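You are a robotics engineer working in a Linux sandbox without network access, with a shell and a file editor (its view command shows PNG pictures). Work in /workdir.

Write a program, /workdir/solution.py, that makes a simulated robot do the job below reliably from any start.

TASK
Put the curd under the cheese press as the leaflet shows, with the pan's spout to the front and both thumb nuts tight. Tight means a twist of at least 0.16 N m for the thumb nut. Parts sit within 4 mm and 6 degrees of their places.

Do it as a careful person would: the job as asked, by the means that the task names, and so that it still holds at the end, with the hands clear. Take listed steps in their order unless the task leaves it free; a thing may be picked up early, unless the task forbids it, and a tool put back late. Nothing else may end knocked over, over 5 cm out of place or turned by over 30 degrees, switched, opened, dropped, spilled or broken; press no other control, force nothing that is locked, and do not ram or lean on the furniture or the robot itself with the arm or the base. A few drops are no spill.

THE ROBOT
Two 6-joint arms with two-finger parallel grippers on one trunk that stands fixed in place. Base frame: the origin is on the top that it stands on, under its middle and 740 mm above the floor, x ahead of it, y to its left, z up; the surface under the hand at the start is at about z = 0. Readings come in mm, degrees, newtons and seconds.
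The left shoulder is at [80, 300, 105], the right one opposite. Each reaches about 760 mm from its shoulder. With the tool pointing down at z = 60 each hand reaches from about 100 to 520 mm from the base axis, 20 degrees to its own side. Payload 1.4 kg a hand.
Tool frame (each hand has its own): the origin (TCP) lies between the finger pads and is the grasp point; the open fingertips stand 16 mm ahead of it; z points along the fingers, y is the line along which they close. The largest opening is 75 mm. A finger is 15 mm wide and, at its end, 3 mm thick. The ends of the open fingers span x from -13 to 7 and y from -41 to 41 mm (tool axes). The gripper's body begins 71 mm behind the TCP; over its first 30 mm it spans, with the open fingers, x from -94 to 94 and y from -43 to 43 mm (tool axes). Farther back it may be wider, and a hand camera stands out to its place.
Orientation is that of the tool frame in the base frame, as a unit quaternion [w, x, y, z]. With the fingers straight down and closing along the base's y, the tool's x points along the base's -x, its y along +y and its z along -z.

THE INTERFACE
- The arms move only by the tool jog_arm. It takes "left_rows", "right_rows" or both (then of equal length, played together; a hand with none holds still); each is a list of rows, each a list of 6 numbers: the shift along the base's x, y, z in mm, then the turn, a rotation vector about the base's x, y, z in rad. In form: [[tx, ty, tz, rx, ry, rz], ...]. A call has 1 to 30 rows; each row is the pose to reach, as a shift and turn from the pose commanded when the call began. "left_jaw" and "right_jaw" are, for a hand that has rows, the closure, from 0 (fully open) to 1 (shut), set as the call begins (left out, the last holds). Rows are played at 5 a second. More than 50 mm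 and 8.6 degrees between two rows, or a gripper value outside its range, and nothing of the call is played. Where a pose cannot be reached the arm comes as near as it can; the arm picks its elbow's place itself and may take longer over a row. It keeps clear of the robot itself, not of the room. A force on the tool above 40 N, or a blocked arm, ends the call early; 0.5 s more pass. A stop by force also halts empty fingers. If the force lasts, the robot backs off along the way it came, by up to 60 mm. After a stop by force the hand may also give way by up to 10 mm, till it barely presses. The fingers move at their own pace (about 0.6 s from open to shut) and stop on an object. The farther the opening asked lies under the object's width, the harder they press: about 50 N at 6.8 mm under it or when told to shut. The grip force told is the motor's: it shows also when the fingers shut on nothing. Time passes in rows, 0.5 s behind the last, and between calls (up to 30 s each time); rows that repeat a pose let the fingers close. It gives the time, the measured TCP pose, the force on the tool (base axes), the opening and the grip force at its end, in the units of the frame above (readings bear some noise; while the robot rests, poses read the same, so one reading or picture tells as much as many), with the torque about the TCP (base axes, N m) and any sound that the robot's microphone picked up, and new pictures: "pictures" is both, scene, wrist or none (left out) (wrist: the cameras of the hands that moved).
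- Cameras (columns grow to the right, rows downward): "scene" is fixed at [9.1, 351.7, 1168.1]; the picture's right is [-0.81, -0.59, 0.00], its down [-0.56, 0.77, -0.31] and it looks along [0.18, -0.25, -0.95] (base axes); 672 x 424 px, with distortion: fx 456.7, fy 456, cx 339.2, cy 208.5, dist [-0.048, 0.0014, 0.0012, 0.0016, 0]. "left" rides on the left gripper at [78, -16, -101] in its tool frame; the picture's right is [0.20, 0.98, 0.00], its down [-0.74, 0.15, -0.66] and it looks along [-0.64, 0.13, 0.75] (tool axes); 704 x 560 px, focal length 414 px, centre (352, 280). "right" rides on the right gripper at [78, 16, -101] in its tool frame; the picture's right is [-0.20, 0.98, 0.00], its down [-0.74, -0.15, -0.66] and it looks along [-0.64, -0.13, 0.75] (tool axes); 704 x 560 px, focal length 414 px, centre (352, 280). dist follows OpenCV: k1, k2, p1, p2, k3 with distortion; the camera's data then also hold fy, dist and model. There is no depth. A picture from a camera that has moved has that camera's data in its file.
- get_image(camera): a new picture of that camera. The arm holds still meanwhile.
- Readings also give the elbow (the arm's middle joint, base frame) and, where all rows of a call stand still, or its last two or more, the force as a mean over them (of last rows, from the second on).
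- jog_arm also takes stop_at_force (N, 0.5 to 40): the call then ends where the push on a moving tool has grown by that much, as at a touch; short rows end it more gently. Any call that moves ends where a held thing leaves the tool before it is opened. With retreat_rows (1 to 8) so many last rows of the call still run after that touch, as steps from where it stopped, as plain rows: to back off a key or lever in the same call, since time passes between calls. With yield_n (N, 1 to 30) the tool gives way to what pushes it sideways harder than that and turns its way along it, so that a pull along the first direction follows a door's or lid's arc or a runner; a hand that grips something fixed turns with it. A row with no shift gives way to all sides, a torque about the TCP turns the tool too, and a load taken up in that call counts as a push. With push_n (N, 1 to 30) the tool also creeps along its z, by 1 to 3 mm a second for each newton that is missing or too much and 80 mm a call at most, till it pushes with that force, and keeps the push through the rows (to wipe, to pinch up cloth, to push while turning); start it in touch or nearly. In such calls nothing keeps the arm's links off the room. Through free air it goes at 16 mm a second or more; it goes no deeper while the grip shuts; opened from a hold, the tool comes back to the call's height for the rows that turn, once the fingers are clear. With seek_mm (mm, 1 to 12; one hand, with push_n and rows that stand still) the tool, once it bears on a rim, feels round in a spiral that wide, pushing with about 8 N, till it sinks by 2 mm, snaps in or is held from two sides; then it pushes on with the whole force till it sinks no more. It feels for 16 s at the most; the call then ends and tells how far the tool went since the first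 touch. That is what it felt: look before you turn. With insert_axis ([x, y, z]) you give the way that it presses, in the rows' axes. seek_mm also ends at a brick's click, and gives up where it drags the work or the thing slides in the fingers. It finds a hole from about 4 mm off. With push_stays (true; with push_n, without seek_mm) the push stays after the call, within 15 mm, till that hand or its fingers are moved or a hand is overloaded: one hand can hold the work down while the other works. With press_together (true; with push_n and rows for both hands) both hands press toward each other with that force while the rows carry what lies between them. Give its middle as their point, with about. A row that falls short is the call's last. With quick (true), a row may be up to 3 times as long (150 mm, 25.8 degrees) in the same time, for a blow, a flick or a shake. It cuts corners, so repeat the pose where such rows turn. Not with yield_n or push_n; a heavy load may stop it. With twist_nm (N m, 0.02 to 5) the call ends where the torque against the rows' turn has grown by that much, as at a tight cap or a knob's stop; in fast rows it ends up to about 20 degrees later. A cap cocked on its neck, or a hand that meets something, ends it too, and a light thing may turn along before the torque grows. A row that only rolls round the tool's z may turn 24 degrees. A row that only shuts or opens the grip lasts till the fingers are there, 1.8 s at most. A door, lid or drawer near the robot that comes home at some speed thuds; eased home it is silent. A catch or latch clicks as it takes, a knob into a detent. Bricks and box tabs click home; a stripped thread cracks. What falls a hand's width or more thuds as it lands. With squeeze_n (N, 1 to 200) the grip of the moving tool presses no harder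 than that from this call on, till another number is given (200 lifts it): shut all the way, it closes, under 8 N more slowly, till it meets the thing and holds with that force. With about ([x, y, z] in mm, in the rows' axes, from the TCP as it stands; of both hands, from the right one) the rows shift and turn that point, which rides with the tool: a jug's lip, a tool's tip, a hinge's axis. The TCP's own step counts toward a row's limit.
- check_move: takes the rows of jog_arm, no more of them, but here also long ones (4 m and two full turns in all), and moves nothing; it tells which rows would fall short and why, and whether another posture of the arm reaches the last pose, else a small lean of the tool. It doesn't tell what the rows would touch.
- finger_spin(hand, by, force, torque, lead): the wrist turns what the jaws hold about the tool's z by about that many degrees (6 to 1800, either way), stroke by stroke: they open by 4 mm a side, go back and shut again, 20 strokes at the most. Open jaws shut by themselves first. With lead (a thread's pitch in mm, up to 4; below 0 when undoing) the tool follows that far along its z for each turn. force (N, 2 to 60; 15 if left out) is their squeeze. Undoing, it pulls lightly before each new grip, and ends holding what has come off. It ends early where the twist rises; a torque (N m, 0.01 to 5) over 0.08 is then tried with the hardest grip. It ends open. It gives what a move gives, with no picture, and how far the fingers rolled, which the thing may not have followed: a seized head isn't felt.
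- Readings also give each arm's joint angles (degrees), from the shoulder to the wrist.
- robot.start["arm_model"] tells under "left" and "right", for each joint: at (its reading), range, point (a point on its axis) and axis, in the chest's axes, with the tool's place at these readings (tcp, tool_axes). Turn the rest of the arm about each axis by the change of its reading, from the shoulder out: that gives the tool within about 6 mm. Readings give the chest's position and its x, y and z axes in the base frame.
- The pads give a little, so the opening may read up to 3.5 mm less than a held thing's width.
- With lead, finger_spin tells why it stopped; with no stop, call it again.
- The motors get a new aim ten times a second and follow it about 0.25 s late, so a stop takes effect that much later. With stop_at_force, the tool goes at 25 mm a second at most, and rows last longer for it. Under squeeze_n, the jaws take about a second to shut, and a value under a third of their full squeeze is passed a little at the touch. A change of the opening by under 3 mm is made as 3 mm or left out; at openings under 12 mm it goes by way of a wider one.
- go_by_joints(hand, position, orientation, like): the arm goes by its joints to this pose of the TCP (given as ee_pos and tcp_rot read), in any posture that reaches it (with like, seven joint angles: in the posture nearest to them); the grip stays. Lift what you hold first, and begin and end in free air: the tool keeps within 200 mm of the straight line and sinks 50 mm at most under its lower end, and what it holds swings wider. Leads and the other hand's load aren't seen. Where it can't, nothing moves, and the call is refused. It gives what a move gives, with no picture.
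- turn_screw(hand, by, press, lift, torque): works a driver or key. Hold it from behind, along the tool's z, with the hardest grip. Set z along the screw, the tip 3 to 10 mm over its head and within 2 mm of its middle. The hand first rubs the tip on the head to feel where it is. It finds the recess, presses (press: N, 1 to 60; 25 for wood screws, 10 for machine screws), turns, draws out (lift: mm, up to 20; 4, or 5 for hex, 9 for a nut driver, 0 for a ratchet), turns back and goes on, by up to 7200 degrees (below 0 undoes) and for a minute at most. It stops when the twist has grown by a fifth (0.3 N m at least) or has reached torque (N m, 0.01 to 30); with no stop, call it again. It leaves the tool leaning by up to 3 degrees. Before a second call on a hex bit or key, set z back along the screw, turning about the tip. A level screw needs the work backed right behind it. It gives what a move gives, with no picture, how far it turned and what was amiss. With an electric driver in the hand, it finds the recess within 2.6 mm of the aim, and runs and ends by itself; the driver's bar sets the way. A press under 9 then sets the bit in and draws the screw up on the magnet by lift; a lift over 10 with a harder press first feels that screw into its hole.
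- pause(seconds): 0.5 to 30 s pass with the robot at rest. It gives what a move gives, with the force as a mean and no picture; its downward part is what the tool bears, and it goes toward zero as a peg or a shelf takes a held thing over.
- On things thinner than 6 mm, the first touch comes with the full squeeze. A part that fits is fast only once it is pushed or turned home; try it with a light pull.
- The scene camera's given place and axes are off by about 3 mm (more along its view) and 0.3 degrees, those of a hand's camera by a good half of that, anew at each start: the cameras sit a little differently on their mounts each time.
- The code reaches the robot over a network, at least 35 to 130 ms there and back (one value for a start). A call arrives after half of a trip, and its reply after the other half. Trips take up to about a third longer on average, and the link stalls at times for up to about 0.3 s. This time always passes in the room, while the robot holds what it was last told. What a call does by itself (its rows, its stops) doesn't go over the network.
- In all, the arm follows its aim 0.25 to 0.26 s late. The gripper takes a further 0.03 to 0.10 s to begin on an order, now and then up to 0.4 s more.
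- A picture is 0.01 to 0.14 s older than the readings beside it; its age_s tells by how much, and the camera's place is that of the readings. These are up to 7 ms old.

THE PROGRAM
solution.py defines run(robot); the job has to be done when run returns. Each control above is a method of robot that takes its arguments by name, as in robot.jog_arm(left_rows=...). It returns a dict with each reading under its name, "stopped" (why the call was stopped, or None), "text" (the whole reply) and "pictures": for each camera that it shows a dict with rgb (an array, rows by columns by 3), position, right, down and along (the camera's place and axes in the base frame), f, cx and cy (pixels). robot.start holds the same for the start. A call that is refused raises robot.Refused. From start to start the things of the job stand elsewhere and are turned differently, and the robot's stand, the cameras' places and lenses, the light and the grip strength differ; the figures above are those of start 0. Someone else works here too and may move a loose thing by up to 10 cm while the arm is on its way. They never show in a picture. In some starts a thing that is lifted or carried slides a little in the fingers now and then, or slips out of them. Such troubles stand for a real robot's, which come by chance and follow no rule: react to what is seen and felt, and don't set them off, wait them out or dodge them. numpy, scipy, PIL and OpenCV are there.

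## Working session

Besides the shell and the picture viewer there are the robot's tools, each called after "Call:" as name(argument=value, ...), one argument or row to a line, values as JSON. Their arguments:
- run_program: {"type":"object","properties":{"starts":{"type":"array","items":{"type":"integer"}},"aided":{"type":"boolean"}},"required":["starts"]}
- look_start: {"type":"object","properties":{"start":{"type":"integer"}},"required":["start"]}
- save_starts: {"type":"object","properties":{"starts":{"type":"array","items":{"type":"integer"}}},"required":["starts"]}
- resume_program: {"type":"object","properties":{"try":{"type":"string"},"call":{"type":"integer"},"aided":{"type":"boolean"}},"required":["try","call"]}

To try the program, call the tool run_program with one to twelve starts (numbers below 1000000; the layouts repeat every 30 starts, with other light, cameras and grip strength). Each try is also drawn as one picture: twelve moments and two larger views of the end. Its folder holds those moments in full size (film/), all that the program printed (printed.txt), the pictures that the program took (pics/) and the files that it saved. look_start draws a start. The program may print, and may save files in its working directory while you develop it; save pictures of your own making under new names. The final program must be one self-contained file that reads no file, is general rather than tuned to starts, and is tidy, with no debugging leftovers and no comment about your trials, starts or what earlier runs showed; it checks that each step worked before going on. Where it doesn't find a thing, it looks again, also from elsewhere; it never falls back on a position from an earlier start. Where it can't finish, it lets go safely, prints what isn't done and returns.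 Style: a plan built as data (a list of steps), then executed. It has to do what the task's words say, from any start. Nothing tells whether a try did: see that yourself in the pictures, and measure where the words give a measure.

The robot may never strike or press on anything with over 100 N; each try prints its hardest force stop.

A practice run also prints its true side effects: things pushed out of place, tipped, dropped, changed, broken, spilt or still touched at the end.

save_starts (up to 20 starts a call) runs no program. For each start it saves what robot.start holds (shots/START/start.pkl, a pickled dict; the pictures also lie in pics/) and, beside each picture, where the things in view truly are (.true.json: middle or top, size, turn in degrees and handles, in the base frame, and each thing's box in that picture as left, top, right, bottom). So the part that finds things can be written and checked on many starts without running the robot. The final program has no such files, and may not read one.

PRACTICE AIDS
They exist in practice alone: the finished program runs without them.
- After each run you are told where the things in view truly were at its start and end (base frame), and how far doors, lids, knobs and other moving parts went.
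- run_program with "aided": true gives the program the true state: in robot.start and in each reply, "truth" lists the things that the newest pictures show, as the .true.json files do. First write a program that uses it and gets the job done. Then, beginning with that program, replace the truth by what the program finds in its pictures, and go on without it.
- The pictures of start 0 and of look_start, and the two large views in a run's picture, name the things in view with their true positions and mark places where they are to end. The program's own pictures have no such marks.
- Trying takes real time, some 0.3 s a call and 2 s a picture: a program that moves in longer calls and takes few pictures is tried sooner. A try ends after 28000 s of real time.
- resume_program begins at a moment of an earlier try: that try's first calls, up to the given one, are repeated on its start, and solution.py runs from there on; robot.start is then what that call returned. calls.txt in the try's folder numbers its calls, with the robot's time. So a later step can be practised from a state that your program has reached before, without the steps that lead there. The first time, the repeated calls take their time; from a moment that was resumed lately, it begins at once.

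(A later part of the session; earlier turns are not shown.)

```bash
cd /workdir; cat dev/src/e_find.py dev/src/f_cell.py
```

```text
# ---------------------------------------------------------------- finding the things

MAP_STEP = 2.0
MAP_POINTS = np.dstack(np.meshgrid(np.arange(-20, 720, MAP_STEP), np.arange(-670, 670, MAP_STEP), indexing="ij"))
Mark = namedtuple("Mark", "height half colour tolerance yaws")
# How things look from above: the height and half size of their main outline, their colour
# against the table's (brightness, red over blue, green) and the turns to try, in degrees.
MARKS = {
    "press": Mark(DECK, (72, 125), (0.4, 0.7, 0.07), (0.45, 0.25, 0.1), range(-88, 92, 4)),
    "leaflet": Mark(0, (14, 210), (0.65, 0.12, 0), (0.3, 0.15, 0.07), range(-45, 48, 3)),
    "mould": Mark(MOULD_RIM, (44,), (0.5, 0.25, 0.05), (0.3, 0.2, 0.1), (0,)),
    "bar": Mark(BAR_HEIGHT, (15, 115), (-0.1, 0.8, -0.03), (0.35, 0.25, 0.08), range(-90, 90, 3)),
    "follower": Mark(12, (41,), (0.3, 0.65, 0.06), (0.4, 0.22, 0.08), (0,)),
    "pan": Mark(20, (57, 63), (0.2, 0.04, 0), (0.6, 0.14, 0.06), range(-90, 90, 4)),
    "nut": Mark(NUT_HEIGHT, (15,), (-0.1, 1.15, 0.3), (0.5, 0.45, 0.16), (0,)),
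    "spring": Mark(SPRING_HEIGHT / 2, (10,), (0, 0.03, 0), (2, 0.14, 0.07), (0,)),
}
SPOUT_OUTLINE = np.array([(x, y, 0) for x in (-72, -76, -80, -84) for y in (-12, 12)]
                         + [(-84, y, 0) for y in (-6, 0, 6)])


def open_ground(view, things):
    """The pixels that show neither the robot nor any of these things."""
    mask = view.free.astype(np.uint8)
    back = inv(view.camera)
    around = np.array([(np.cos(a), np.sin(a), z) for a in np.arange(0, 6.2, 0.52) for z in (-0.4, 0.4)])
    clouds = [moved(back, ball[None, :3]) + ball[3] * around for ball in view.blockers]
    clouds += [moved(back @ thing.world, solid.fill(30)) for thing in things for solid in thing.solids]
    for cloud in clouds:
        cloud = cloud[cloud[:, 2] > 20]
        if len(cloud):
            cv2.fillConvexPoly(mask, cv2.convexHull(view.pixels(cloud).astype(np.int32)), 0)
    return cv2.erode(mask, np.ones((7, 7), np.uint8))


def top_view(views, things, mark):
    """Maps of the level plane at the mark's height: cover, colour match and edges, over all views."""
    points = np.dstack([MAP_POINTS, np.full(MAP_POINTS.shape[:2], mark.height)])
    total = np.zeros(points.shape[:2] + (5,), np.float32)
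    for view in views:
        local = moved(inv(view.camera), points).astype(np.float32)
        pixels = view.pixels(local).astype(np.float32)
        seen = cv2.remap(open_ground(view, things), pixels, None, cv2.INTER_NEAREST) * (local[..., 2] > 20)
        middle = seen * (abs(MAP_POINTS - [330, 0]) < [280, 560]).all(2) > 0
        if middle.sum() < 300:
            continue
        colours = cv2.remap(np.log(cv2.GaussianBlur(view.rgb, (0, 0), 0.8) + np.float32(12)) @ CHANNELS.T,
                            pixels, None, cv2.INTER_LINEAR)
        colours -= np.median(colours[middle], axis=0)
        hue = np.exp(-(((colours - np.float32(mark.colour)) / np.float32(mark.tolerance)) ** 2).sum(2) / 2)
        gx, gy = (cv2.Sobel(colours, cv2.CV_32F, *d) / 8 for d in ((0, 1), (1, 0)))
        xx, yy, xy = ((a * b).sum(2) for a, b in ((gx, gx), (gy, gy), (gx, gy)))
        edge = (np.sqrt(xx + yy) / 0.08 - 0.2).clip(0, 1)
        gain = edge / (xx + yy + 1e-9)
        distance = norm(local, axis=2)
        sharpness = (400 / distance).clip(0, 1) ** 2 * (abs(view.camera[2, 3] - mark.height) / distance) ** 3
        weight = cv2.erode(seen, np.ones((3, 3), np.uint8)) * sharpness
        total += np.dstack([np.ones_like(hue), hue, edge, (xx - yy) * gain, 2 * xy * gain]) * weight[..., None]
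    total /= total[..., :1] + 0.003
    return cv2.split(cv2.GaussianBlur(total, (0, 0), 0.8))


def candidates(views, things, kind, count=3):
    """The best places for a thing of this kind on the table: (score, pose), the best first."""
    mark = MARKS[kind]
    cover, hue, edge, edge_cos, edge_sin = top_view(views, things, mark)
    size = int((norm(mark.half) + 30) / MAP_STEP)
    grid = np.dstack(np.mgrid[-size:size + 1, -size:size + 1]) * MAP_STEP

    def mean(image, kernel, signs=1.0):
        return cv2.filter2D(image, -1, np.float32(kernel * signs / kernel.sum()), borderType=cv2.BORDER_CONSTANT)

    best, best_yaw = np.full(hue.shape, -1.0), np.zeros(hue.shape)
    for yaw in np.array(mark.yaws) * DEG:
        local = grid @ turn(2, yaw)[:2, :2]
        if len(mark.half) == 1:
            outside, normal = norm(local, axis=2) - mark.half[0], np.arctan2(grid[..., 1], grid[..., 0])
        else:
            beyond = abs(local) - mark.half
            outside, normal = beyond.max(2), yaw + beyond.argmax(2) * np.pi / 2
        rim, face, ring = np.exp(-(outside / 2) ** 2), outside < -1, (outside > 6) & (outside < 22)
        if kind == "leaflet":
            rim, ring = rim * (local[..., 0] < 0), ring & (local[..., 0] < 0)
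        if kind == "spring":
            score = mean(edge * hue, face) - 1.5 * mean(edge + 0.4 * (1 - hue), ring)
        else:
            lines = mean(edge_cos, rim, np.cos(2 * normal)) + mean(edge_sin, rim, np.sin(2 * normal))
            colour = mean(hue, face) - (0 if kind == "pan" else 0.5 * mean(hue, ring))
            score = np.sqrt(colour.clip(0) * (lines + (-0.1 if kind == "pan" else 0.15)).clip(0))
        best_yaw[score > best] = yaw
        best = np.maximum(best, score)
    found = []
    for _ in range(count):
        at = np.unravel_index(best.argmax(), best.shape)
        pose = upright([*MAP_POINTS[at], 0, best_yaw[at]])
        if kind == "leaflet":
            pose = pose @ shift(82)
        if kind == "pan":
            turned = pose @ turn(2, np.arange(4) * np.pi / 2)
            cells = (moved(turned, SPOUT_OUTLINE)[..., :2] - MAP_POINTS[0, 0]) / MAP_STEP
            pose = turned[look_up(edge, cells[..., ::-1]).sum(1).argmax()]
        found.append((best[at], pose))
        best[norm(MAP_POINTS - MAP_POINTS[at], axis=2) < 1.5 * max(mark.half) + 10] = -1
    return found


# ---------------------------------------------------------------- calibration

ARM_NOISE = spread(0.45, 0.1)
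TCP_DOUBT = 4.0


class Calibration:
    """The press's place and both arms' errors, from the hand cameras' sightings of the press."""

    def __init__(self, arms, press):
        self.arms, self.press, self.sightings = arms, press, {arm: [] for arm in arms}
        self.start = np.r_[state_of(press.pose), ERROR_MEAN, ERROR_MEAN]
        self.spread = np.r_[12, 12, 1, 2.5 * DEG, ERROR_SPREAD, ERROR_SPREAD]
        self.x, self.covariance = np.zeros(len(self.start)), None
        self.update()

    def unpack(self, x):
        values = self.start + x * self.spread
        return upright(values[:4]), dict(zip(self.arms, np.split(values[4:], 2)))

    def misses(self, x, arm, joints, cameras):
        """From the modelled tool to the one that each camera pose, in the press's frame, implies."""
        press, errors = self.unpack(x)
        return untwist(inv(arm.model(joints, errors[arm])) @ press @ cameras @ inv(arm.lens(errors[arm])))

    def doubt(self, arm, q):
        """Covariance of the tool's pose against the press, at these joint angles."""
        camera = inv(self.press.pose) @ arm.model(q, arm.error) @ arm.lens(arm.error)
        probes = self.x + 1e-4 * np.vstack([0 * self.x, np.eye(len(self.x))])
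        misses = np.array([self.misses(x, arm, q, camera) for x in probes])
        slopes = (misses[1:] - misses[0]).T / 1e-4
        return slopes @ self.covariance @ slopes.T + ARM_NOISE

    def sight(self, view, things=()):
        """Measure the press in a picture and learn from it. Returns whether it was seen well."""
        arm, press, home = view.arm, self.press, self.press.pose
        arm.fix = np.eye(4)
        doubt, tool = self.doubt(arm, view.q), arm.tool_at(view.q)
        to_press = carry_over(inv(home) @ tool)
        search(view, press, to_press @ doubt @ to_press.T, things)
        arm.fix, press.pose = inv(tool) @ home @ inv(press.pose) @ tool, home
        shares, covariances = fit([view], {arm: (9 * doubt, np.eye(4))}, [press, *things])
        camera, arm.fix = inv(home) @ view.camera, np.eye(4)
        if shares[press] < 0.62:
            return False
        self.sightings[arm].append((view.q, camera, inv(np.linalg.cholesky(covariances[arm] + ARM_NOISE))))
        self.update()
        return True

    def update(self):
        groups = {arm: [np.array(column) for column in zip(*rows)] for arm, rows in self.sightings.items() if rows}

        def residuals(x, trust):
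            errors = self.unpack(x)[1]
            terms = [x] + [(arm.model(WORKING_POSTURE, errors[arm]) - arm.chain(WORKING_POSTURE)[4])[:3, 3]
                           / TCP_DOUBT for arm in self.arms]
            for arm, (joints, cameras, whiten) in groups.items():
                rows = np.einsum("nij,nj->ni", whiten, self.misses(x, arm, joints, cameras))
                terms.append((rows / (1 + (rows ** 2).sum(1, keepdims=True) / trust) ** 0.35).ravel())
            return np.concatenate(terms)

        for trust in (1e4, 20):
            result = least_squares(residuals, self.x, args=(trust,), ftol=1e-2, max_nfev=12)
            self.x = result.x
        self.covariance = inv(result.jac.T @ result.jac)
        self.press.pose, errors = self.unpack(self.x)
        for arm in self.arms:
            arm.error = errors[arm]


# ---------------------------------------------------------------- moving and looking

ROW_MM, ROW_TURN, MAX_ROWS = 40.0, 7.5 * DEG, 30
TRAVEL_GAP = 20.0
BOUNDS = np.array([760, 740])
REST = np.array([-35, -20, 85, 84, 55, 100]) * DEG


def joint_distance(a, b):
    return norm((a - b) * JOINT_REACH, axis=-1)


def joint_line(a, b, step=15.0):
    return np.linspace(a, b, int(joint_distance(a, b) / step) + 2)


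def pose_line(A, B, count=8):
    step = step_between(A, B)
    return np.array([stepped(A, step * share) for share in np.linspace(0, 1, count)])


def eased(poses, pace):
    """Rows of poses along a path, starting and ending gently, cut into calls."""
    steps = step_between(poses[:-1], poses[1:])
    cost = np.maximum(norm(steps[:, :3], axis=1) / ROW_MM, norm(steps[:, 3:], axis=1) / ROW_TURN) / pace
    along = np.r_[0, np.cumsum(cost + 1e-6)]
    bounds = np.linspace(0, along[-1], int(along[-1] / (MAX_ROWS - 7)) + 2)
    for first, last in zip(bounds, bounds[1:]):
        speeds = np.r_[0.4, np.ones(int(last - first)), 0.6, 0.25, 0.08] if last - first > 0.3 else np.ones(1)
        marks = np.interp(first + (last - first) * np.cumsum(speeds) / speeds.sum(), along, np.arange(len(along)))
        index = np.minimum(marks.astype(int), len(steps) - 1)
        rows = [stepped(poses[i], steps[i] * (mark - i)) for i, mark in zip(index, marks)]
        yield np.array(rows + rows[-1:])


class Cell:
    """The robot and the things around it: safe moves and pictures."""

    def __init__(self, robot):
        self.robot = robot
        self.arms = [Arm(hand) for hand in SIDES]
        self.things = []
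        for arm in self.arms:
            arm.read(robot.start)
            arm.aim = arm.reading

    def other(self, arm):
        return self.arms[arm is self.arms[0]]

    def call(self, control, **arguments):
        reply = getattr(self.robot, control)(**arguments)
        for arm in self.arms:
            arm.read(reply)
        return reply

    def play(self, arm, poses, jaw=None, **options):
        """Play rows of read poses. Returns why the call was stopped, or None."""
        if jaw is not None:
            options[arm.hand + "_jaw"] = float(np.clip(1 - jaw / MAX_OPENING, 0, 1))
        options[arm.hand + "_rows"] = step_between(arm.aim, poses).round(5).tolist()
        reply = self.call("jog_arm", **options)
        arm.aim = arm.reading if reply["stopped"] else poses[-1]
        return reply["stopped"]

    def follow(self, arm, joints, pace=1.0, **options):
        """Move through these joint angles. Returns why the move was stopped, or None."""
        if arm.room(joints[-1]) < -2 * DEG or np.isnan(joints).any():
            raise Trouble("the way is out of reach")
        for rows in eased(np.concatenate([arm.aim[None], arm.chain(joints)[4]]), pace):
            stopped = self.play(arm, rows, **options)
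            if stopped:
                return stopped
        return None

    def glide(self, arm, pose, pace=0.5, **options):
        """Move the tool's aim straight to a true pose."""
        line = pose_line(arm.tool_at(arm.solve(arm.aim)), pose)
        return self.follow(arm, arm.joints_for(line[1:]), pace, **options)

    def settle(self, arm, pose, within=0.7, tries=4):
        """Bring the tool itself to a true pose, in free air."""
        for _ in range(tries):
            miss = step_between(arm.tool, pose)
            if norm(miss[:3]) < within and norm(miss[3:]) < within * 0.8 * DEG:
                break
            arm.aim = arm.reading
            if self.glide(arm, pose):
                raise Trouble("the hand met something")

    def jaw(self, arm, opening, **options):
        self.play(arm, np.array([arm.aim] * 4), jaw=opening, **options)

    def look(self, arm=None):
        """A new picture from a hand's camera, or else from the scene camera."""
        name = arm.hand if arm else "scene"
        picture = self.robot.get_image(camera=name)["pictures"][name]
        return View(picture, arm, self.blockers(arm))

    def blockers(self, arm):
        covers = [a.cover() for a in self.arms if a is not arm]
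        return np.vstack(covers + [FIXTURE_BALLS] + (arm.balls(arm.q, arm.opening)[3:] if arm else []))

    def clearance(self, arm, joints, opening=None, skip=(), tips=0):
        """For each row of joint angles, the least gap between the arm, with its load, and the rest.

        With `tips`, the load is left out and the finger tips count as that much farther away.
        """
        hand, wrist, fore, upper = arm.balls(joints, arm.opening if opening is None else opening)
        hand[:, :TIP_BALLS, 3] -= tips
        if arm.load and not tips:
            points = moved(arm.tool_at(joints) @ arm.load.pose, arm.load.body)
            hand = np.concatenate([hand, np.pad(points, ((0, 0), (0, 0), (0, 1)))], 1)
        outer = np.concatenate([hand, wrist, fore], 1)
        every = np.concatenate([outer, upper], 1)
        gaps = [(every[..., 2] - every[..., 3]).min(1), (BOUNDS - abs(every[..., :2])).min((1, 2)),
                ball_gap(outer, FIXTURE_BALLS), ball_gap(hand, upper), ball_gap(every, self.other(arm).cover()) - 10]
        gaps += [(thing.distance(outer[..., :3]) - outer[..., 3]).min(1)
                 for thing in self.things if thing is not arm.load and thing not in skip]
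        return np.min(gaps, axis=0)

    def route(self, arm, goal, lean):
        """A path of joint angles that keeps clear and tips the load by no more than `lean`."""
        ends = np.array([arm.q, goal])
        end_gaps = self.clearance(arm, ends) - 3

        def safe(joints):
            need = (end_gaps + 0.15 * joint_distance(joints[:, None], ends)).min(1).clip(None, TRAVEL_GAP)
            fine = self.clearance(arm, joints) >= need
            if arm.load:
                fine &= (arm.tool_at(joints) @ arm.load.pose)[:, 2, 2] > np.cos(lean)
            return fine

        if safe(joint_line(*ends)).all():
            return joint_line(*ends)
        for scatter in (0.6, 1.2, 2.0):
            nodes = self.waypoints(arm, ends, scatter)
            nodes = np.vstack([ends, nodes[safe(nodes)]])
            lengths = joint_distance(nodes[:, None], nodes)
            costs = lengths + 30 + lengths ** 2 / 4000
            checked = set()
            for _ in range(120):
                totals, before = dijkstra(costs, indices=1, return_predecessors=True)
                if np.isinf(totals[0]):
                    break
                path = [0]
                while path[-1] != 1:
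                    path.append(before[path[-1]])
                for a, b in zip(path, path[1:]):
                    if (a, b) not in checked and not safe(joint_line(nodes[a], nodes[b])).all():
                        costs[a, b] = costs[b, a] = np.inf
                        break
                    checked.add((a, b))
                else:
                    return np.vstack([joint_line(nodes[a], nodes[b]) for a, b in zip(path, path[1:])])
        raise Trouble(f"no clear way for the {arm.hand} arm")

    @staticmethod
    def waypoints(arm, ends, scatter, count=150):
        """Postures about the straight way, mostly higher; with a load, those that hold it upright."""
        joints = ends[0] + (ends[1] - ends[0]) * RNG.uniform(-0.3, 1.3, (6 * count, 1)).clip(0, 1)
        noise = RNG.normal(size=joints.shape) * scatter * RNG.uniform(0.2, 1, (len(joints), 1))
        if arm.load:
            poses = arm.tool_at(joints) @ arm.load.pose
            places = poses[:, :3, 3] + noise[:, :3] * [80, 80, 60] + [0, 0, 40]
            poses = upright(np.c_[places, np.arctan2(poses[:, 1, 0], poses[:, 0, 0]) + noise[:, 3] * 0.5])
            joints = arm.joints_for(poses @ inv(arm.load.pose))
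            joints[:, 3] = joints[:, 3].clip(None, JOINT_RANGE[3, 1] - 3 * DEG)
        else:
            joints = joints + (noise * [20, 15, 15, 20, 15, 25] + [0, -12, 0, 0, 0, 0]) * DEG
        return joints[arm.room(joints) > 2 * DEG][:count]

    def travel(self, arm, goal, jaw=None, lean=20 * DEG):
        """Go through free air to these joint angles."""
        path = self.route(arm, goal, lean)
        arm.aim, arm.fix = arm.reading, np.eye(4)
        stopped = self.follow(arm, path, 0.7 if arm.load else 1.0, jaw=jaw)
        if stopped:
            raise Trouble(f"the {arm.hand} arm was stopped: {stopped}")

    def park(self, arm):
        if joint_distance(arm.q, REST) > 40:
            self.travel(arm, REST)
```

```bash
cd /workdir; cat dev/src/g_watch.py dev/src/h_work.py dev/x_run.py dev/x_log.py dev/lib.py dev/build.py
```

```text
# ---------------------------------------------------------------- knowing where things are

RAISED = np.array([0, -10, 75, 75, 90, 0]) * DEG
OVERHEAD = np.array([(swing, -20, 85, 84, 55, 100) for swing in (-75, -47, -19, 9, 37)]) * DEG
SLANTED = np.array([(48, -20, 86, 85, 90, 0), (80, -25, 95, 84, 125, -90)]) * DEG
LOOSE_KINDS = ("mould", "bar", "follower", "pan", "nut", "nut", "spring", "spring")
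GOOD_SCORE, GOOD_SHARE = 0.4, 0.5
ON_TABLE = spread((6, 6, 0.5), (0.3, 0.3, 3))


class Watcher(Cell):
    """Finds and measures the things."""

    def __init__(self, robot):
        super().__init__(robot)
        self.press = self.calibration = None

    def sweep(self, postures):
        views = []
        for arm in self.arms:
            self.park(self.other(arm))
            for posture in postures:
                self.travel(arm, posture, jaw=None if arm.load else 0)
                views.append(self.look(arm))
            self.park(arm)
        return views + [self.look()]

    def survey(self):
        """Look the table over from above, calibrate the arms on the press and find every part."""
        for arm in self.arms:
            self.travel(arm, RAISED, jaw=0)
        views = self.sweep(np.vstack([OVERHEAD, SLANTED]))
        score, pose = candidates(views, [], "press")[0]
        if score < 0.3:
            raise Trouble("the press was not found")
        self.press = Thing("press", pose)
        self.calibration = Calibration(self.arms, self.press)
        slab = moved(pose, self.press.solids[0].fill(20))
        shown = {view: view.sees(slab, []).mean() for view in views if view.arm}
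        for view in sorted(shown, key=shown.get, reverse=True):
            if shown[view] > 0.4:
                self.calibration.sight(view)
        if min(map(len, self.calibration.sightings.values())) < 2:
            raise Trouble("the press was not seen well enough")
        self.things = [self.press]
        for kind in ("leaflet",) + LOOSE_KINDS:
            self.things.append(Thing(kind, shift(z=-1000)))
            self.locate(self.things[-1], views)

    def locate(self, thing, views, within=np.inf):
        """Find a thing on the table in these pictures. Returns whether it was found."""
        others = [t for t in self.things if t is not thing and t.world[2, 3] > -100]
        for score, pose in candidates(views, others, thing.kind):
            if score > GOOD_SCORE and norm((pose - thing.pose)[:2, 3]) < within:
                thing.pose = pose
                self.measure([v for v in views if v.arm], {thing: ON_TABLE})
                return True
        return False

    def measure(self, views, doubts):
        """Refine things, each within its covariance. Returns the share of each outline that was found."""
        loose = {thing: (doubt, thing.pose) for thing, doubt in doubts.items()}
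        return fit(views, loose, [], self.things)[0]

    def measure_at_press(self, views, doubts):
        """The same, with the hands' poses measured against the press and what is mounted on it."""
        loose = {t: (spread(0.4, 0.25), t.pose) for t in self.things if t.mounted}
        loose.update({thing: (doubt, thing.pose) for thing, doubt in doubts.items()})
        loose.update({v.arm: (2 * self.calibration.doubt(v.arm, v.q), np.eye(4)) for v in views})
        return fit(views, loose, [self.press], self.things)

    def viewpoint(self, arm, thing, points, keep_out=None, across=None, distance=(150, 280)):
        """Joint angles from which the arm's camera sees these points of a thing well."""
        count, centre = 12000, points.mean(0)
        azimuth, roll = RNG.uniform(-np.pi, np.pi, (2, count))
        dip, away = RNG.uniform(12, 70, count) * DEG, RNG.uniform(*distance, count)
        cameras = (shift(*centre) @ turn(2, azimuth) @ turn(1, np.pi / 2 + dip) @ shift(z=-away)
                   @ turn(2, roll) @ turn(0, RNG.uniform(-22, -8, count) * DEG))
        joints = arm.joints_for(cameras @ inv(arm.lens(arm.error)))
        merit = -away / 400 - joint_distance(joints, arm.q) / 6000 - abs(dip - 35 * DEG) / 3
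        if across is not None:
            merit += 0.7 * norm(np.cross(unit(centre - cameras[:, :3, 3]), across)[:, 2:], axis=1)
        order = [k for k in np.argsort(-np.nan_to_num(merit, nan=-9)) if arm.room(joints[k]) > 4 * DEG][:400]
        if order:
            clear = self.clearance(arm, joints[order]) > TRAVEL_GAP + 5
            if keep_out is not None:
                clear &= ball_gap(np.concatenate(arm.balls(joints[order], 0), 1), keep_out) > TRAVEL_GAP + 10
            order = np.array(order)[clear][:60]
        if not len(order):
            return None
        picture, blockers = self.robot.start["pictures"][arm.hand], self.blockers(arm)
        rest = [t for t in self.things if t is not thing]
        shown = [View(picture, arm, blockers, joints[k]).sees(points, rest).mean() for k in order]
        return joints[order[np.argmax(merit[order] + 2 * np.array(shown))]]


# ---------------------------------------------------------------- picking up and putting in

Grip = namedtuple("Grip", "width opening squeeze places")
# Places are (x, y, z, yaw in degrees) in the part's frame; the fingers close across the yaw.
GRIPS = {
    "pan": Grip(2, 18, 200, [(x, s * 63, 13, yaw) for s in SIGNS for x in (-22, 0, 22) for yaw in (0, 180)]
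                + [(x, y, 13, yaw) for x, y in ((57, -22), (57, 0), (57, 22), (-57, -30), (-57, 30))
                   for yaw in (90, -90)]),
    "mould": Grip(3, 22, 200, [(0, s * 43.5, MOULD_RIM - 9, 0) for s in SIGNS]),
    "follower": Grip(42, 62, 200, [(0, 0, BOSS_TOP - 9, 0)]),
    "bar": Grip(30, 50, 200, [(0, -s * y, 11, s * 90) for s in SIGNS for y in (0, 18, 36, 50)]),
    "spring": Grip(18, 40, 15, [(0, 0, 19, 0)]),
    "nut": Grip(30, 48, 200, [(0, 0, 10, 0)]),
}
TILTS = np.arange(0, 42, 5) * DEG
PAD = shift(z=-10)
FAR_LOOK, NEAR_LOOK, LIFT, HOVER, BACK_OFF = 100, 35, 35, 22, 45
IN_HAND = spread(1.5, 1.5)


def symmetries(kind):
    count = 24 if kind in ROUND else 2 if kind == "bar" else 1
    return turn(2, np.arange(count) * 2 * np.pi / count)


def grasps(kind):
    """Tool poses in the part's frame."""
    places = upright(np.array(GRIPS[kind].places) * [1, 1, 1, DEG])
    return (places[:, None] @ tool_pointing(0, TILTS) @ PAD).reshape(-1, 4, 4)


class Worker(Watcher):
    """Picks parts up and puts them in their places."""

    def ease(self, arm, part, poses, opening):
        """For each list of tool poses, how comfortably the arm takes them all: 0 is barely, 1 is well."""
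        joints = arm.joints_for(poses)
        ease = ((arm.room(joints).min(-1) / DEG - 2) / 12).clip(None, 1)
        fine = ease > 0
        if fine.any():
            gaps = self.clearance(arm, joints[fine].reshape(-1, 6), opening, [part], tips=12)
            ease[fine] = np.minimum(ease[fine], (gaps.reshape(fine.sum(), -1).min(1) - 8) / 14)
        return ease

    def pick_ease(self, arm, part, tools):
        poses = [tools @ shift(z=-back) for back in (0, NEAR_LOOK, FAR_LOOK)] + [shift(z=LIFT) @ tools]
        return self.ease(arm, part, np.stack(poses, -3), GRIPS[part.kind].opening)

    def place_ease(self, arm, part, tools, entry):
        poses = [shift(z=up) @ tools for up in (0, entry / 2, entry + HOVER)] + [tools @ shift(z=-BACK_OFF)]
        return self.ease(arm, part, np.stack(poses, -3), GRIPS[part.kind].opening)

    def plan_grasp(self, arm, part, seat, entry):
        """The best grasp for taking the part to its seat: (ease, grasp in the part's frame)."""
        held = grasps(part.kind)
        turned = symmetries(part.kind) @ held[:, None]
        picking = self.pick_ease(arm, part, part.pose @ (turned if part.kind in ROUND else held[:, None]))
        placing = self.place_ease(arm, part, seat @ turned, entry).max(1)
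        ease = np.minimum(picking, placing[:, None])
        reach = arm.joints_for(part.pose @ turned[:, :ease.shape[1]])
        merit = (ease + 0.2 * (picking + placing[:, None]) + 0.5 * -held[:, None, 2, 2]
                 - 0.08 * np.nan_to_num(abs(reach[..., 5]) + 2 * abs(reach[..., 4] - np.pi / 2)))
        best = np.unravel_index(np.where(ease > 0, merit, ease - 9).argmax(), ease.shape)
        return ease[best], turned[best]

    def pick(self, arm, part, grasp):
        """Look closely, grip and lift. Returns False if the part is no longer where it was."""
        grip, expected = GRIPS[part.kind], part.pose
        self.travel(arm, arm.joints_for(part.pose @ grasp @ shift(z=-FAR_LOOK)), jaw=grip.opening)
        for back in (NEAR_LOOK, 0):
            share = self.measure([self.look(arm)], {part: ON_TABLE})[part]
            print("   look", round(share, 2), untwist(inv(expected) @ part.pose) / [1, 1, 1, DEG, DEG, DEG])
            if share < GOOD_SHARE:
                part.pose = expected
                return False
            if part.kind in ROUND:
                part.pose = upright(np.r_[part.pose[:3, 3], state_of(expected)[3]])
            expected = part.pose
            arm.aim = arm.reading
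            if self.glide(arm, part.pose @ grasp @ shift(z=-back - 3 * (not back)), stop_at_force=None if back else 6):
                raise Trouble(f"the hand met something by the {part.kind}")
        self.settle(arm, part.pose @ grasp, 1.0, 3)
        before = arm.tool
        self.jaw(arm, 0, squeeze_n=grip.squeeze)
        print("   grip", arm.opening, step_between(before, arm.tool) / [1, 1, 1, DEG, DEG, DEG], arm.force)
        if abs(arm.opening - grip.width + 1.5) > 4:
            raise Trouble(f"the grip missed the {part.kind}")
        part.holder, part.pose, arm.load = arm, inv(arm.tool) @ part.pose, part
        self.glide(arm, shift(z=LIFT) @ arm.tool, 0.3)
        was = part.pose
        share = self.measure([self.look(arm)], {part: IN_HAND})[part]
        print("   held", round(share, 2), untwist(inv(was) @ part.pose) / [1, 1, 1, DEG, DEG, DEG], arm.opening, arm.force,
              step_between(arm.aim, arm.reading)[:3])
        return True

    def align(self, arm, helper, seat, up):
        """Hold the part exactly above its seat, by both hands' cameras."""
        part = arm.load
        for _ in range(3):
            self.settle(arm, shift(z=up) @ seat() @ inv(part.pose))
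            was = part.world
            views = [self.look(a) for a in (arm, helper) if a]
            shares, covariances = self.measure_at_press(views, {part: IN_HAND})
            miss = untwist(inv(shift(z=up) @ seat()) @ part.world)
            print("   align", {t.kind: round(s, 2) for t, s in shares.items()}, miss / [1, 1, 1, DEG, DEG, DEG],
                  np.sqrt(np.diag(covariances[part]))[:3], [untwist(v.arm.fix)[:3] for v in views])
            debug(self, views)
            if norm(miss[:2]) < 0.8:
                break

    def put(self, arm, seat, entry):
        part, helper = arm.load, self.other(arm)
        turns = symmetries(part.kind)
        tools = seat @ turns @ inv(part.pose)
        ease = self.place_ease(arm, part, tools, entry)
        away = np.nan_to_num(joint_distance(arm.joints_for(tools), WORKING_POSTURE))
        best = (ease - away / 4000).argmax()
        seat = seat @ turns[best]
        print("   place ease", ease[best])
        above = shift(z=entry + HOVER) @ tools[best]
        self.travel(arm, arm.joints_for(above))
        course = arm.joints_for(np.array([above, tools[best], tools[best] @ shift(z=-BACK_OFF)]))
        keep_out = np.concatenate(arm.balls(course, MAX_OPENING), 1).reshape(-1, 4)
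        points = moved(shift(z=entry + 4) @ seat, part.body)
        sight = unit(seat[:3, 3] - (above @ arm.mount)[:3, 3])
        posture = self.viewpoint(helper, part, points, keep_out, sight)
        self.travel(helper, posture, jaw=0)
        self.align(arm, helper, lambda: seat, entry + 4)
        self.settle(arm, shift(z=entry + 3) @ seat @ inv(part.pose), 0.5)
        stopped = self.glide(arm, shift(z=-entry - 4.5) @ arm.tool_at(arm.solve(arm.aim)), 0.15, stop_at_force=4)
        print("   down", stopped, untwist(inv(seat) @ part.world) / [1, 1, 1, DEG, DEG, DEG], arm.force)
        self.jaw(arm, GRIPS[part.kind].opening, squeeze_n=200)
        part.pose, part.holder, arm.load = part.world, None, None
        arm.aim = arm.reading
        self.glide(arm, arm.tool @ shift(z=-BACK_OFF))
        views = [self.look(a) for a in (arm, helper)]
        shares, covariances = self.measure_at_press(views, {part: spread(2, 1.5)})
        debug(self, views)
        print("   end", {t.kind: round(s, 2) for t, s in shares.items()}, untwist(inv(seat) @ part.pose) / [1, 1, 1, DEG, DEG, DEG])
        part.mounted = True
        self.park(helper)


def run(robot):
    robot=Logged(robot); w=Worker(robot); t0=time.process_time()
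    try:
        w.survey(); print('survey',time.process_time()-t0)
        get=lambda k:[t for t in w.things if t.kind==k and not t.mounted][0]
        on=lambda k:[t for t in w.things if t.kind==k and t.mounted][0]
        flat=lambda t,z:upright(np.r_[t.pose[:2,3],z,state_of(w.press.pose)[3]])
        for kind,seat,entry in (('pan',lambda:flat(w.press,20),7),('mould',lambda:flat(on('pan'),22),6),('follower',lambda:flat(on('mould'),77),27),('bar',lambda:flat(w.press,125),71),
                ('spring',lambda:flat(w.press,145)@shift(y=95),51),('spring',lambda:flat(w.press,145)@shift(y=-95),51)):
            part=get(kind); S=seat()
            for a in w.arms: w.park(a)
            plans=[w.plan_grasp(a,part,S,entry) for a in w.arms]; k=int(np.argmax([p[0] for p in plans])); arm=w.arms[k]
            print(kind,arm.hand,[round(p[0],2) for p in plans],'tilt',np.arccos(-plans[k][1][2,2])/DEG,plans[k][1][:3,3],round(time.process_time()-t0))
            assert w.pick(arm,part,plans[k][1])
            w.put(arm,S,entry)
    finally: robot.save()

import pickle, time
np.set_printoptions(precision=2,suppress=True,linewidth=200)
class Logged:
    def __init__(s,robot):
        s._r=robot; s.start=robot.start; s.Refused=robot.Refused; s.log=[('start',{},robot.start)]
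    def __getattr__(s,name):
        def f(**k):
            o=getattr(s._r,name)(**k); s.log.append((name,k,o)); return o
        return f
    def save(s): pickle.dump(s.log,open('log.pkl','wb'))
_n=[0]
def draw(v,things,z=2,col=(0,0,255),occ=None):
    im=cv2.resize(v.rgb[...,::-1],None,fx=z,fy=z,interpolation=cv2.INTER_CUBIC)
    for t in things:
        for u in v.edges_of(t,things if occ is None else occ)[1]:
            cv2.circle(im,tuple(np.round(((u+.5)*z-.5)*8).astype(int)),7,col,-1,cv2.LINE_AA,3)
    return im
def debug(c,views):
    _n[0]+=1; cv2.imwrite(f'dbg{_n[0]:02d}.jpg',np.hstack([draw(v,c.things)[:900][::-1,::-1] for v in views]))
import glob, pickle, json, sys, time
for _f in sorted(glob.glob('/workdir/dev/src/*.py')): exec(compile(open(_f).read(),_f,'exec'))
np.set_printoptions(precision=2,suppress=True,linewidth=200)
def draw(v,things,im=None,z=2,col=(0,0,255),occ=None):
    if im is None: im=cv2.resize(v.rgb[...,::-1],None,fx=z,fy=z,interpolation=cv2.INTER_CUBIC)
    for t in things:
        for u in v.edges_of(t,things if occ is None else occ)[1]:
            cv2.circle(im,tuple(np.round(((u+.5)*z-.5)*8).astype(int)),7,col,-1,cv2.LINE_AA,3)
    return im
def true_pose(t):
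    k=t['name'].split()[-1]; x,y,_=t['centre']; a=t['yaw']*DEG; z=t['foot_top_z'][0]
    if k=='pan': return k,upright([x,y,z,a+np.pi/2])@shift(13)
    if k in('bar','leaflet'): return k,upright([x,y,z,a+np.pi/2])
    return k,upright([x,y,z,0])
def truth(s):
    out={}
    for c in ('scene','left','right'):
        for t in json.load(open(f'/workdir/shots/{s%30}/pics/000_{c}.true.json'))['things']: out[t['name'],tuple(t['centre'])]=Thing(*true_pose(t))
    return list(out.values())
def start_view(s):
    d=pickle.load(open(f'/workdir/shots/{s}/start.pkl','rb')); arms=[Arm(h) for h in SIDES]
    for a in arms: a.read(d)
    return View(d['pictures']['scene'],None,np.vstack([a.cover() for a in arms]))
class Fake:
    def __init__(s,log): s.start=log[0][2]
    def get_image(s,camera): return s.reply
def replay(path):
    """cell, views of a logged run"""
    log=pickle.load(open(path+'/log.pkl','rb')); f=Fake(log); c=Cell(f); views=[]
    for name,k,o in log[1:]:
        if name=='get_image':
            f.reply=o; views.append(c.look({a.hand:a for a in c.arms}.get(k['camera'])))
        else:
            for a in c.arms: a.read(o)
    return c,views
def grid(ims,cols,out,scale=1):
    ims=[cv2.resize(i,None,fx=scale,fy=scale,interpolation=cv2.INTER_AREA) for i in ims]
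    H=max(i.shape[0] for i in ims); W=max(i.shape[1] for i in ims); M=np.zeros(((len(ims)+cols-1)//cols*H,cols*W,3),np.uint8)
    for k,i in enumerate(ims): M[k//cols*H:k//cols*H+i.shape[0],k%cols*W:k%cols*W+i.shape[1]]=i
    cv2.imwrite('/workdir/dev/'+out,M)
import os
def calibrated(s,run='010'):
    c,views=replay(f'/workdir/runs/{run}_start{s}'); f=f'/tmp/cal_{run}_{s}.pkl'
    if not os.path.exists(f):
        press=Thing('press',candidates(views,[],'press')[0][1]); cal=Calibration(c.arms,press)
        slab=SOLIDS['press'][0].fill(20); todo=views[1:]
        while todo:
            fr=[v.sees(moved(press.pose,slab),[]).mean() for v in todo]; i=int(np.argmax(fr)); v=todo.pop(i)
            if max(fr)<0.3: break
            cal.sight(v,[press])
        pickle.dump((press.pose,[a.error for a in c.arms]),open(f,'wb'))
    P,E=pickle.load(open(f,'rb'))
    for a,e in zip(c.arms,E): a.error=e
    return c,views,Thing('press',P)
"""build.py [extra files...]: concatenate src + extras into solution.py"""
import glob,sys
parts=[open(f).read() for f in sorted(glob.glob('/workdir/dev/src/*.py'))+sys.argv[1:]]
open('/workdir/solution.py','w').write(''.join(parts).rstrip()+'\n')
```

```bash
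cd /workdir; cat runs/011_start0/printed.txt; ls runs/011_start0 ; cat runs/011_start0/calls.txt | cut -c1-200 | tail -80
```

```text
survey 26.86997955
pan left [np.float64(0.73), np.float64(-0.99)] tilt 4.999999999999992 [57.   22.87 22.96] 27
   look 0.67 [-0.29 -0.31 -0.15 -0.37  0.12  0.28]
   look 0.56 [-0.78 -0.42 -0.93 -0.28 -0.25 -0.25]
   grip 2.6 [ 0.82 -0.19 -2.5  -0.05  0.15 -0.01] [-0.5 -0.1  7.7]
   held 0.63 [-0.23  0.22 -0.46  0.24  0.06 -0.22] 2.6 [-1.1  0.6 -2.7] [  1.21  -0.22 -18.19]
   place ease 0.7391076244947951
   align {'pan': np.float64(0.63), 'press': np.float64(0.79)} [ 1.49 -0.73  0.87 -0.22 -0.51  0.19] [0.07 0.1  0.15] [array([0.74, 0.6 , 0.23]), array([-0.61,  1.11,  0.46])]
   align {'pan': np.float64(0.63), 'press': np.float64(0.8)} [ 0.04 -0.44  0.39 -0.28 -0.2  -0.04] [0.07 0.1  0.15] [array([0.79, 0.69, 0.25]), array([-0.59,  1.09,  0.4 ])]
   down stopped in row 3 (left hand): the force on the tool changed by as much as was asked; the commanded pose now lies on the row's line, as far along as the tool got [ 0.59  0.17  8.19 -0.13 -0.03 -0.05] [-0.8  0.5 -1.9]
   end {'pan': np.float64(0.61), 'press': np.float64(0.83)} [-0.78 -1.09  6.05 -0.27  0.84  0.28]
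mould left [np.float64(1.0), np.float64(1.0)] tilt 35.00000000000002 [26.7  34.81 81.19] 37
   look 0.9 [-0.76  1.24 -1.24  0.38  0.22  0.  ]
   look 0.83 [ 0.36 -0.45 -0.49  0.23  0.07  0.  ]
   grip 3.6 [-1.89  0.26  1.41  0.23  0.3   0.03] [ 0.3 -1.   0.5]
   held 0.73 [-1.26  2.1   1.27  0.18 -0.47 -0.  ] 3.6 [-1.  -0.2 -4.8] [ -6.38   8.05 -19.23]
   place ease 1.0
   align {'pan': np.float64(0.64), 'mould': np.float64(0.74), 'press': np.float64(0.88)} [ 2.22 -1.14  4.61 -0.74 -0.94  0.05] [0.14 0.17 0.07] [array([ 0.35,  1.62, -0.  ]), array([-0.25,  0.39,  0.22])]
   align {'pan': np.float64(0.63), 'mould': np.float64(0.87), 'press': np.float64(0.86)} [ 2.37 -1.61  4.99 -0.88 -0.42 -0.06] [0.12 0.14 0.06] [array([-1.07,  1.19, -0.61]), array([-0.33,  0.42,  0.18])]
   align {'pan': np.float64(0.65), 'mould': np.float64(0.88), 'press': np.float64(0.87)} [ 2.51 -1.83  4.7  -1.02 -0.67  0.01] [0.12 0.14 0.07] [array([-1.68,  1.27, -1.3 ]), array([-0.2 ,  0.43,  0.13])]
   down stopped in row 3 (left hand): the force on the tool changed by as much as was asked; the commanded pose now lies on the row's line, as far along as the tool got [-0.7   1.02 14.53 -0.41 -0.38  0.37] [0.4 2.  2.3]
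   end {'pan': np.float64(0.6), 'mould': np.float64(0.32), 'press': np.float64(0.89)} [-1.5   0.2  14.14 -1.55 -1.65  0.48]
follower right [np.float64(-4.94), np.float64(0.6)] tilt 15.000000000000018 [-2.59  0.   48.66] 42
   look 0.91 [-0.51  0.3   0.52 -0.05  0.15 -0.  ]
   look 0.91 [-0.34  0.15  0.31 -0.    0.13 -0.  ]
   grip 40.6 [-0.1  -0.2  -0.32 -0.21 -0.   -0.15] [-1.1 -0.8  1.8]
   held 0.9 [-0.26 -0.62  0.52 -0.21  0.19  0.  ] 40.6 [-0.6 -0.5 -1.5] [-1.57 -0.08 -8.85]
   place ease 0.5808704914953812
Traceback (most recent call last):
  File "solution.py", line 1337, in run
    w.put(arm,S,entry)
    ~~~~~^^^^^^^^^^^^^
  File "solution.py", line 1286, in put
    self.travel(helper, posture, jaw=0)
    ~~~~~~~~~~~^^^^^^^^^^^^^^^^^^^^^^^^
  File "solution.py", line 1053, in travel
    path = self.route(arm, goal, lean)
  File "solution.py", line 1002, in route
    ends = np.array([arm.q, goal])
ValueError: setting an array element with a sequence. The requested array has an inhomogeneous shape after 1 dimensions. The detected shape was (2,) + inhomogeneous part.
calls.txt
dbg01.jpg
dbg02.jpg
dbg03.jpg
dbg04.jpg
dbg05.jpg
dbg06.jpg
dbg07.jpg
film
film.png
log.pkl
pics
printed.txt
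solution.py
46 121.2 s jog_arm
47 123.4 s jog_arm
48 123.5 s get_image
49 135.7 s jog_arm
50 140.7 s jog_arm
51 142.3 s jog_arm
52 143.3 s jog_arm
53 144.3 s jog_arm
54 145.3 s jog_arm
55 145.4 s get_image
56 145.5 s get_image
57 146.9 s jog_arm
58 147.9 s jog_arm
59 148.0 s get_image
60 148.1 s get_image
61 149.6 s jog_arm
62 150.6 s jog_arm
63 151.6 s jog_arm
64 152.6 s jog_arm
65 153.8 s jog_arm
66 155.4 s jog_arm
67 157.4 s jog_arm
68 157.5 s get_image
69 157.6 s get_image
70 162.6 s jog_arm
71 167.0 s jog_arm
72 171.4 s jog_arm
73 177.6 s jog_arm
74 177.7 s get_image
75 179.9 s jog_arm
76 180.0 s get_image
77 182.4 s jog_arm
78 183.4 s jog_arm
79 184.4 s jog_arm
80 185.4 s jog_arm
81 187.0 s jog_arm
82 189.0 s jog_arm
83 189.1 s get_image
84 194.3 s jog_arm
85 200.1 s jog_arm
86 201.9 s jog_arm
87 203.5 s jog_arm
88 204.5 s jog_arm
89 205.5 s jog_arm
90 205.6 s get_image
91 205.7 s get_image
92 207.8 s jog_arm
93 208.8 s jog_arm
94 209.8 s jog_arm
95 210.8 s jog_arm
96 210.8 s get_image
97 210.9 s get_image
98 212.4 s jog_arm
99 214.1 s jog_arm
100 215.1 s jog_arm
101 216.1 s jog_arm
102 216.1 s get_image
103 216.2 s get_image
104 218.3 s jog_arm
105 219.3 s jog_arm
106 220.3 s jog_arm
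107 221.3 s jog_arm
108 222.5 s jog_arm
109 224.5 s jog_arm
110 226.5 s jog_arm
111 226.6 s get_image
112 226.7 s get_image
113 232.4 s jog_arm
114 236.8 s jog_arm
115 241.2 s jog_arm
116 246.3 s jog_arm
117 246.4 s get_image
118 248.7 s jog_arm
119 248.8 s get_image
120 251.2 s jog_arm
121 252.2 s jog_arm
122 253.8 s jog_arm
123 255.8 s jog_arm
124 255.8 s get_image
125 261.0 s jog_arm
```

View /workdir/runs/011_start0/film.png

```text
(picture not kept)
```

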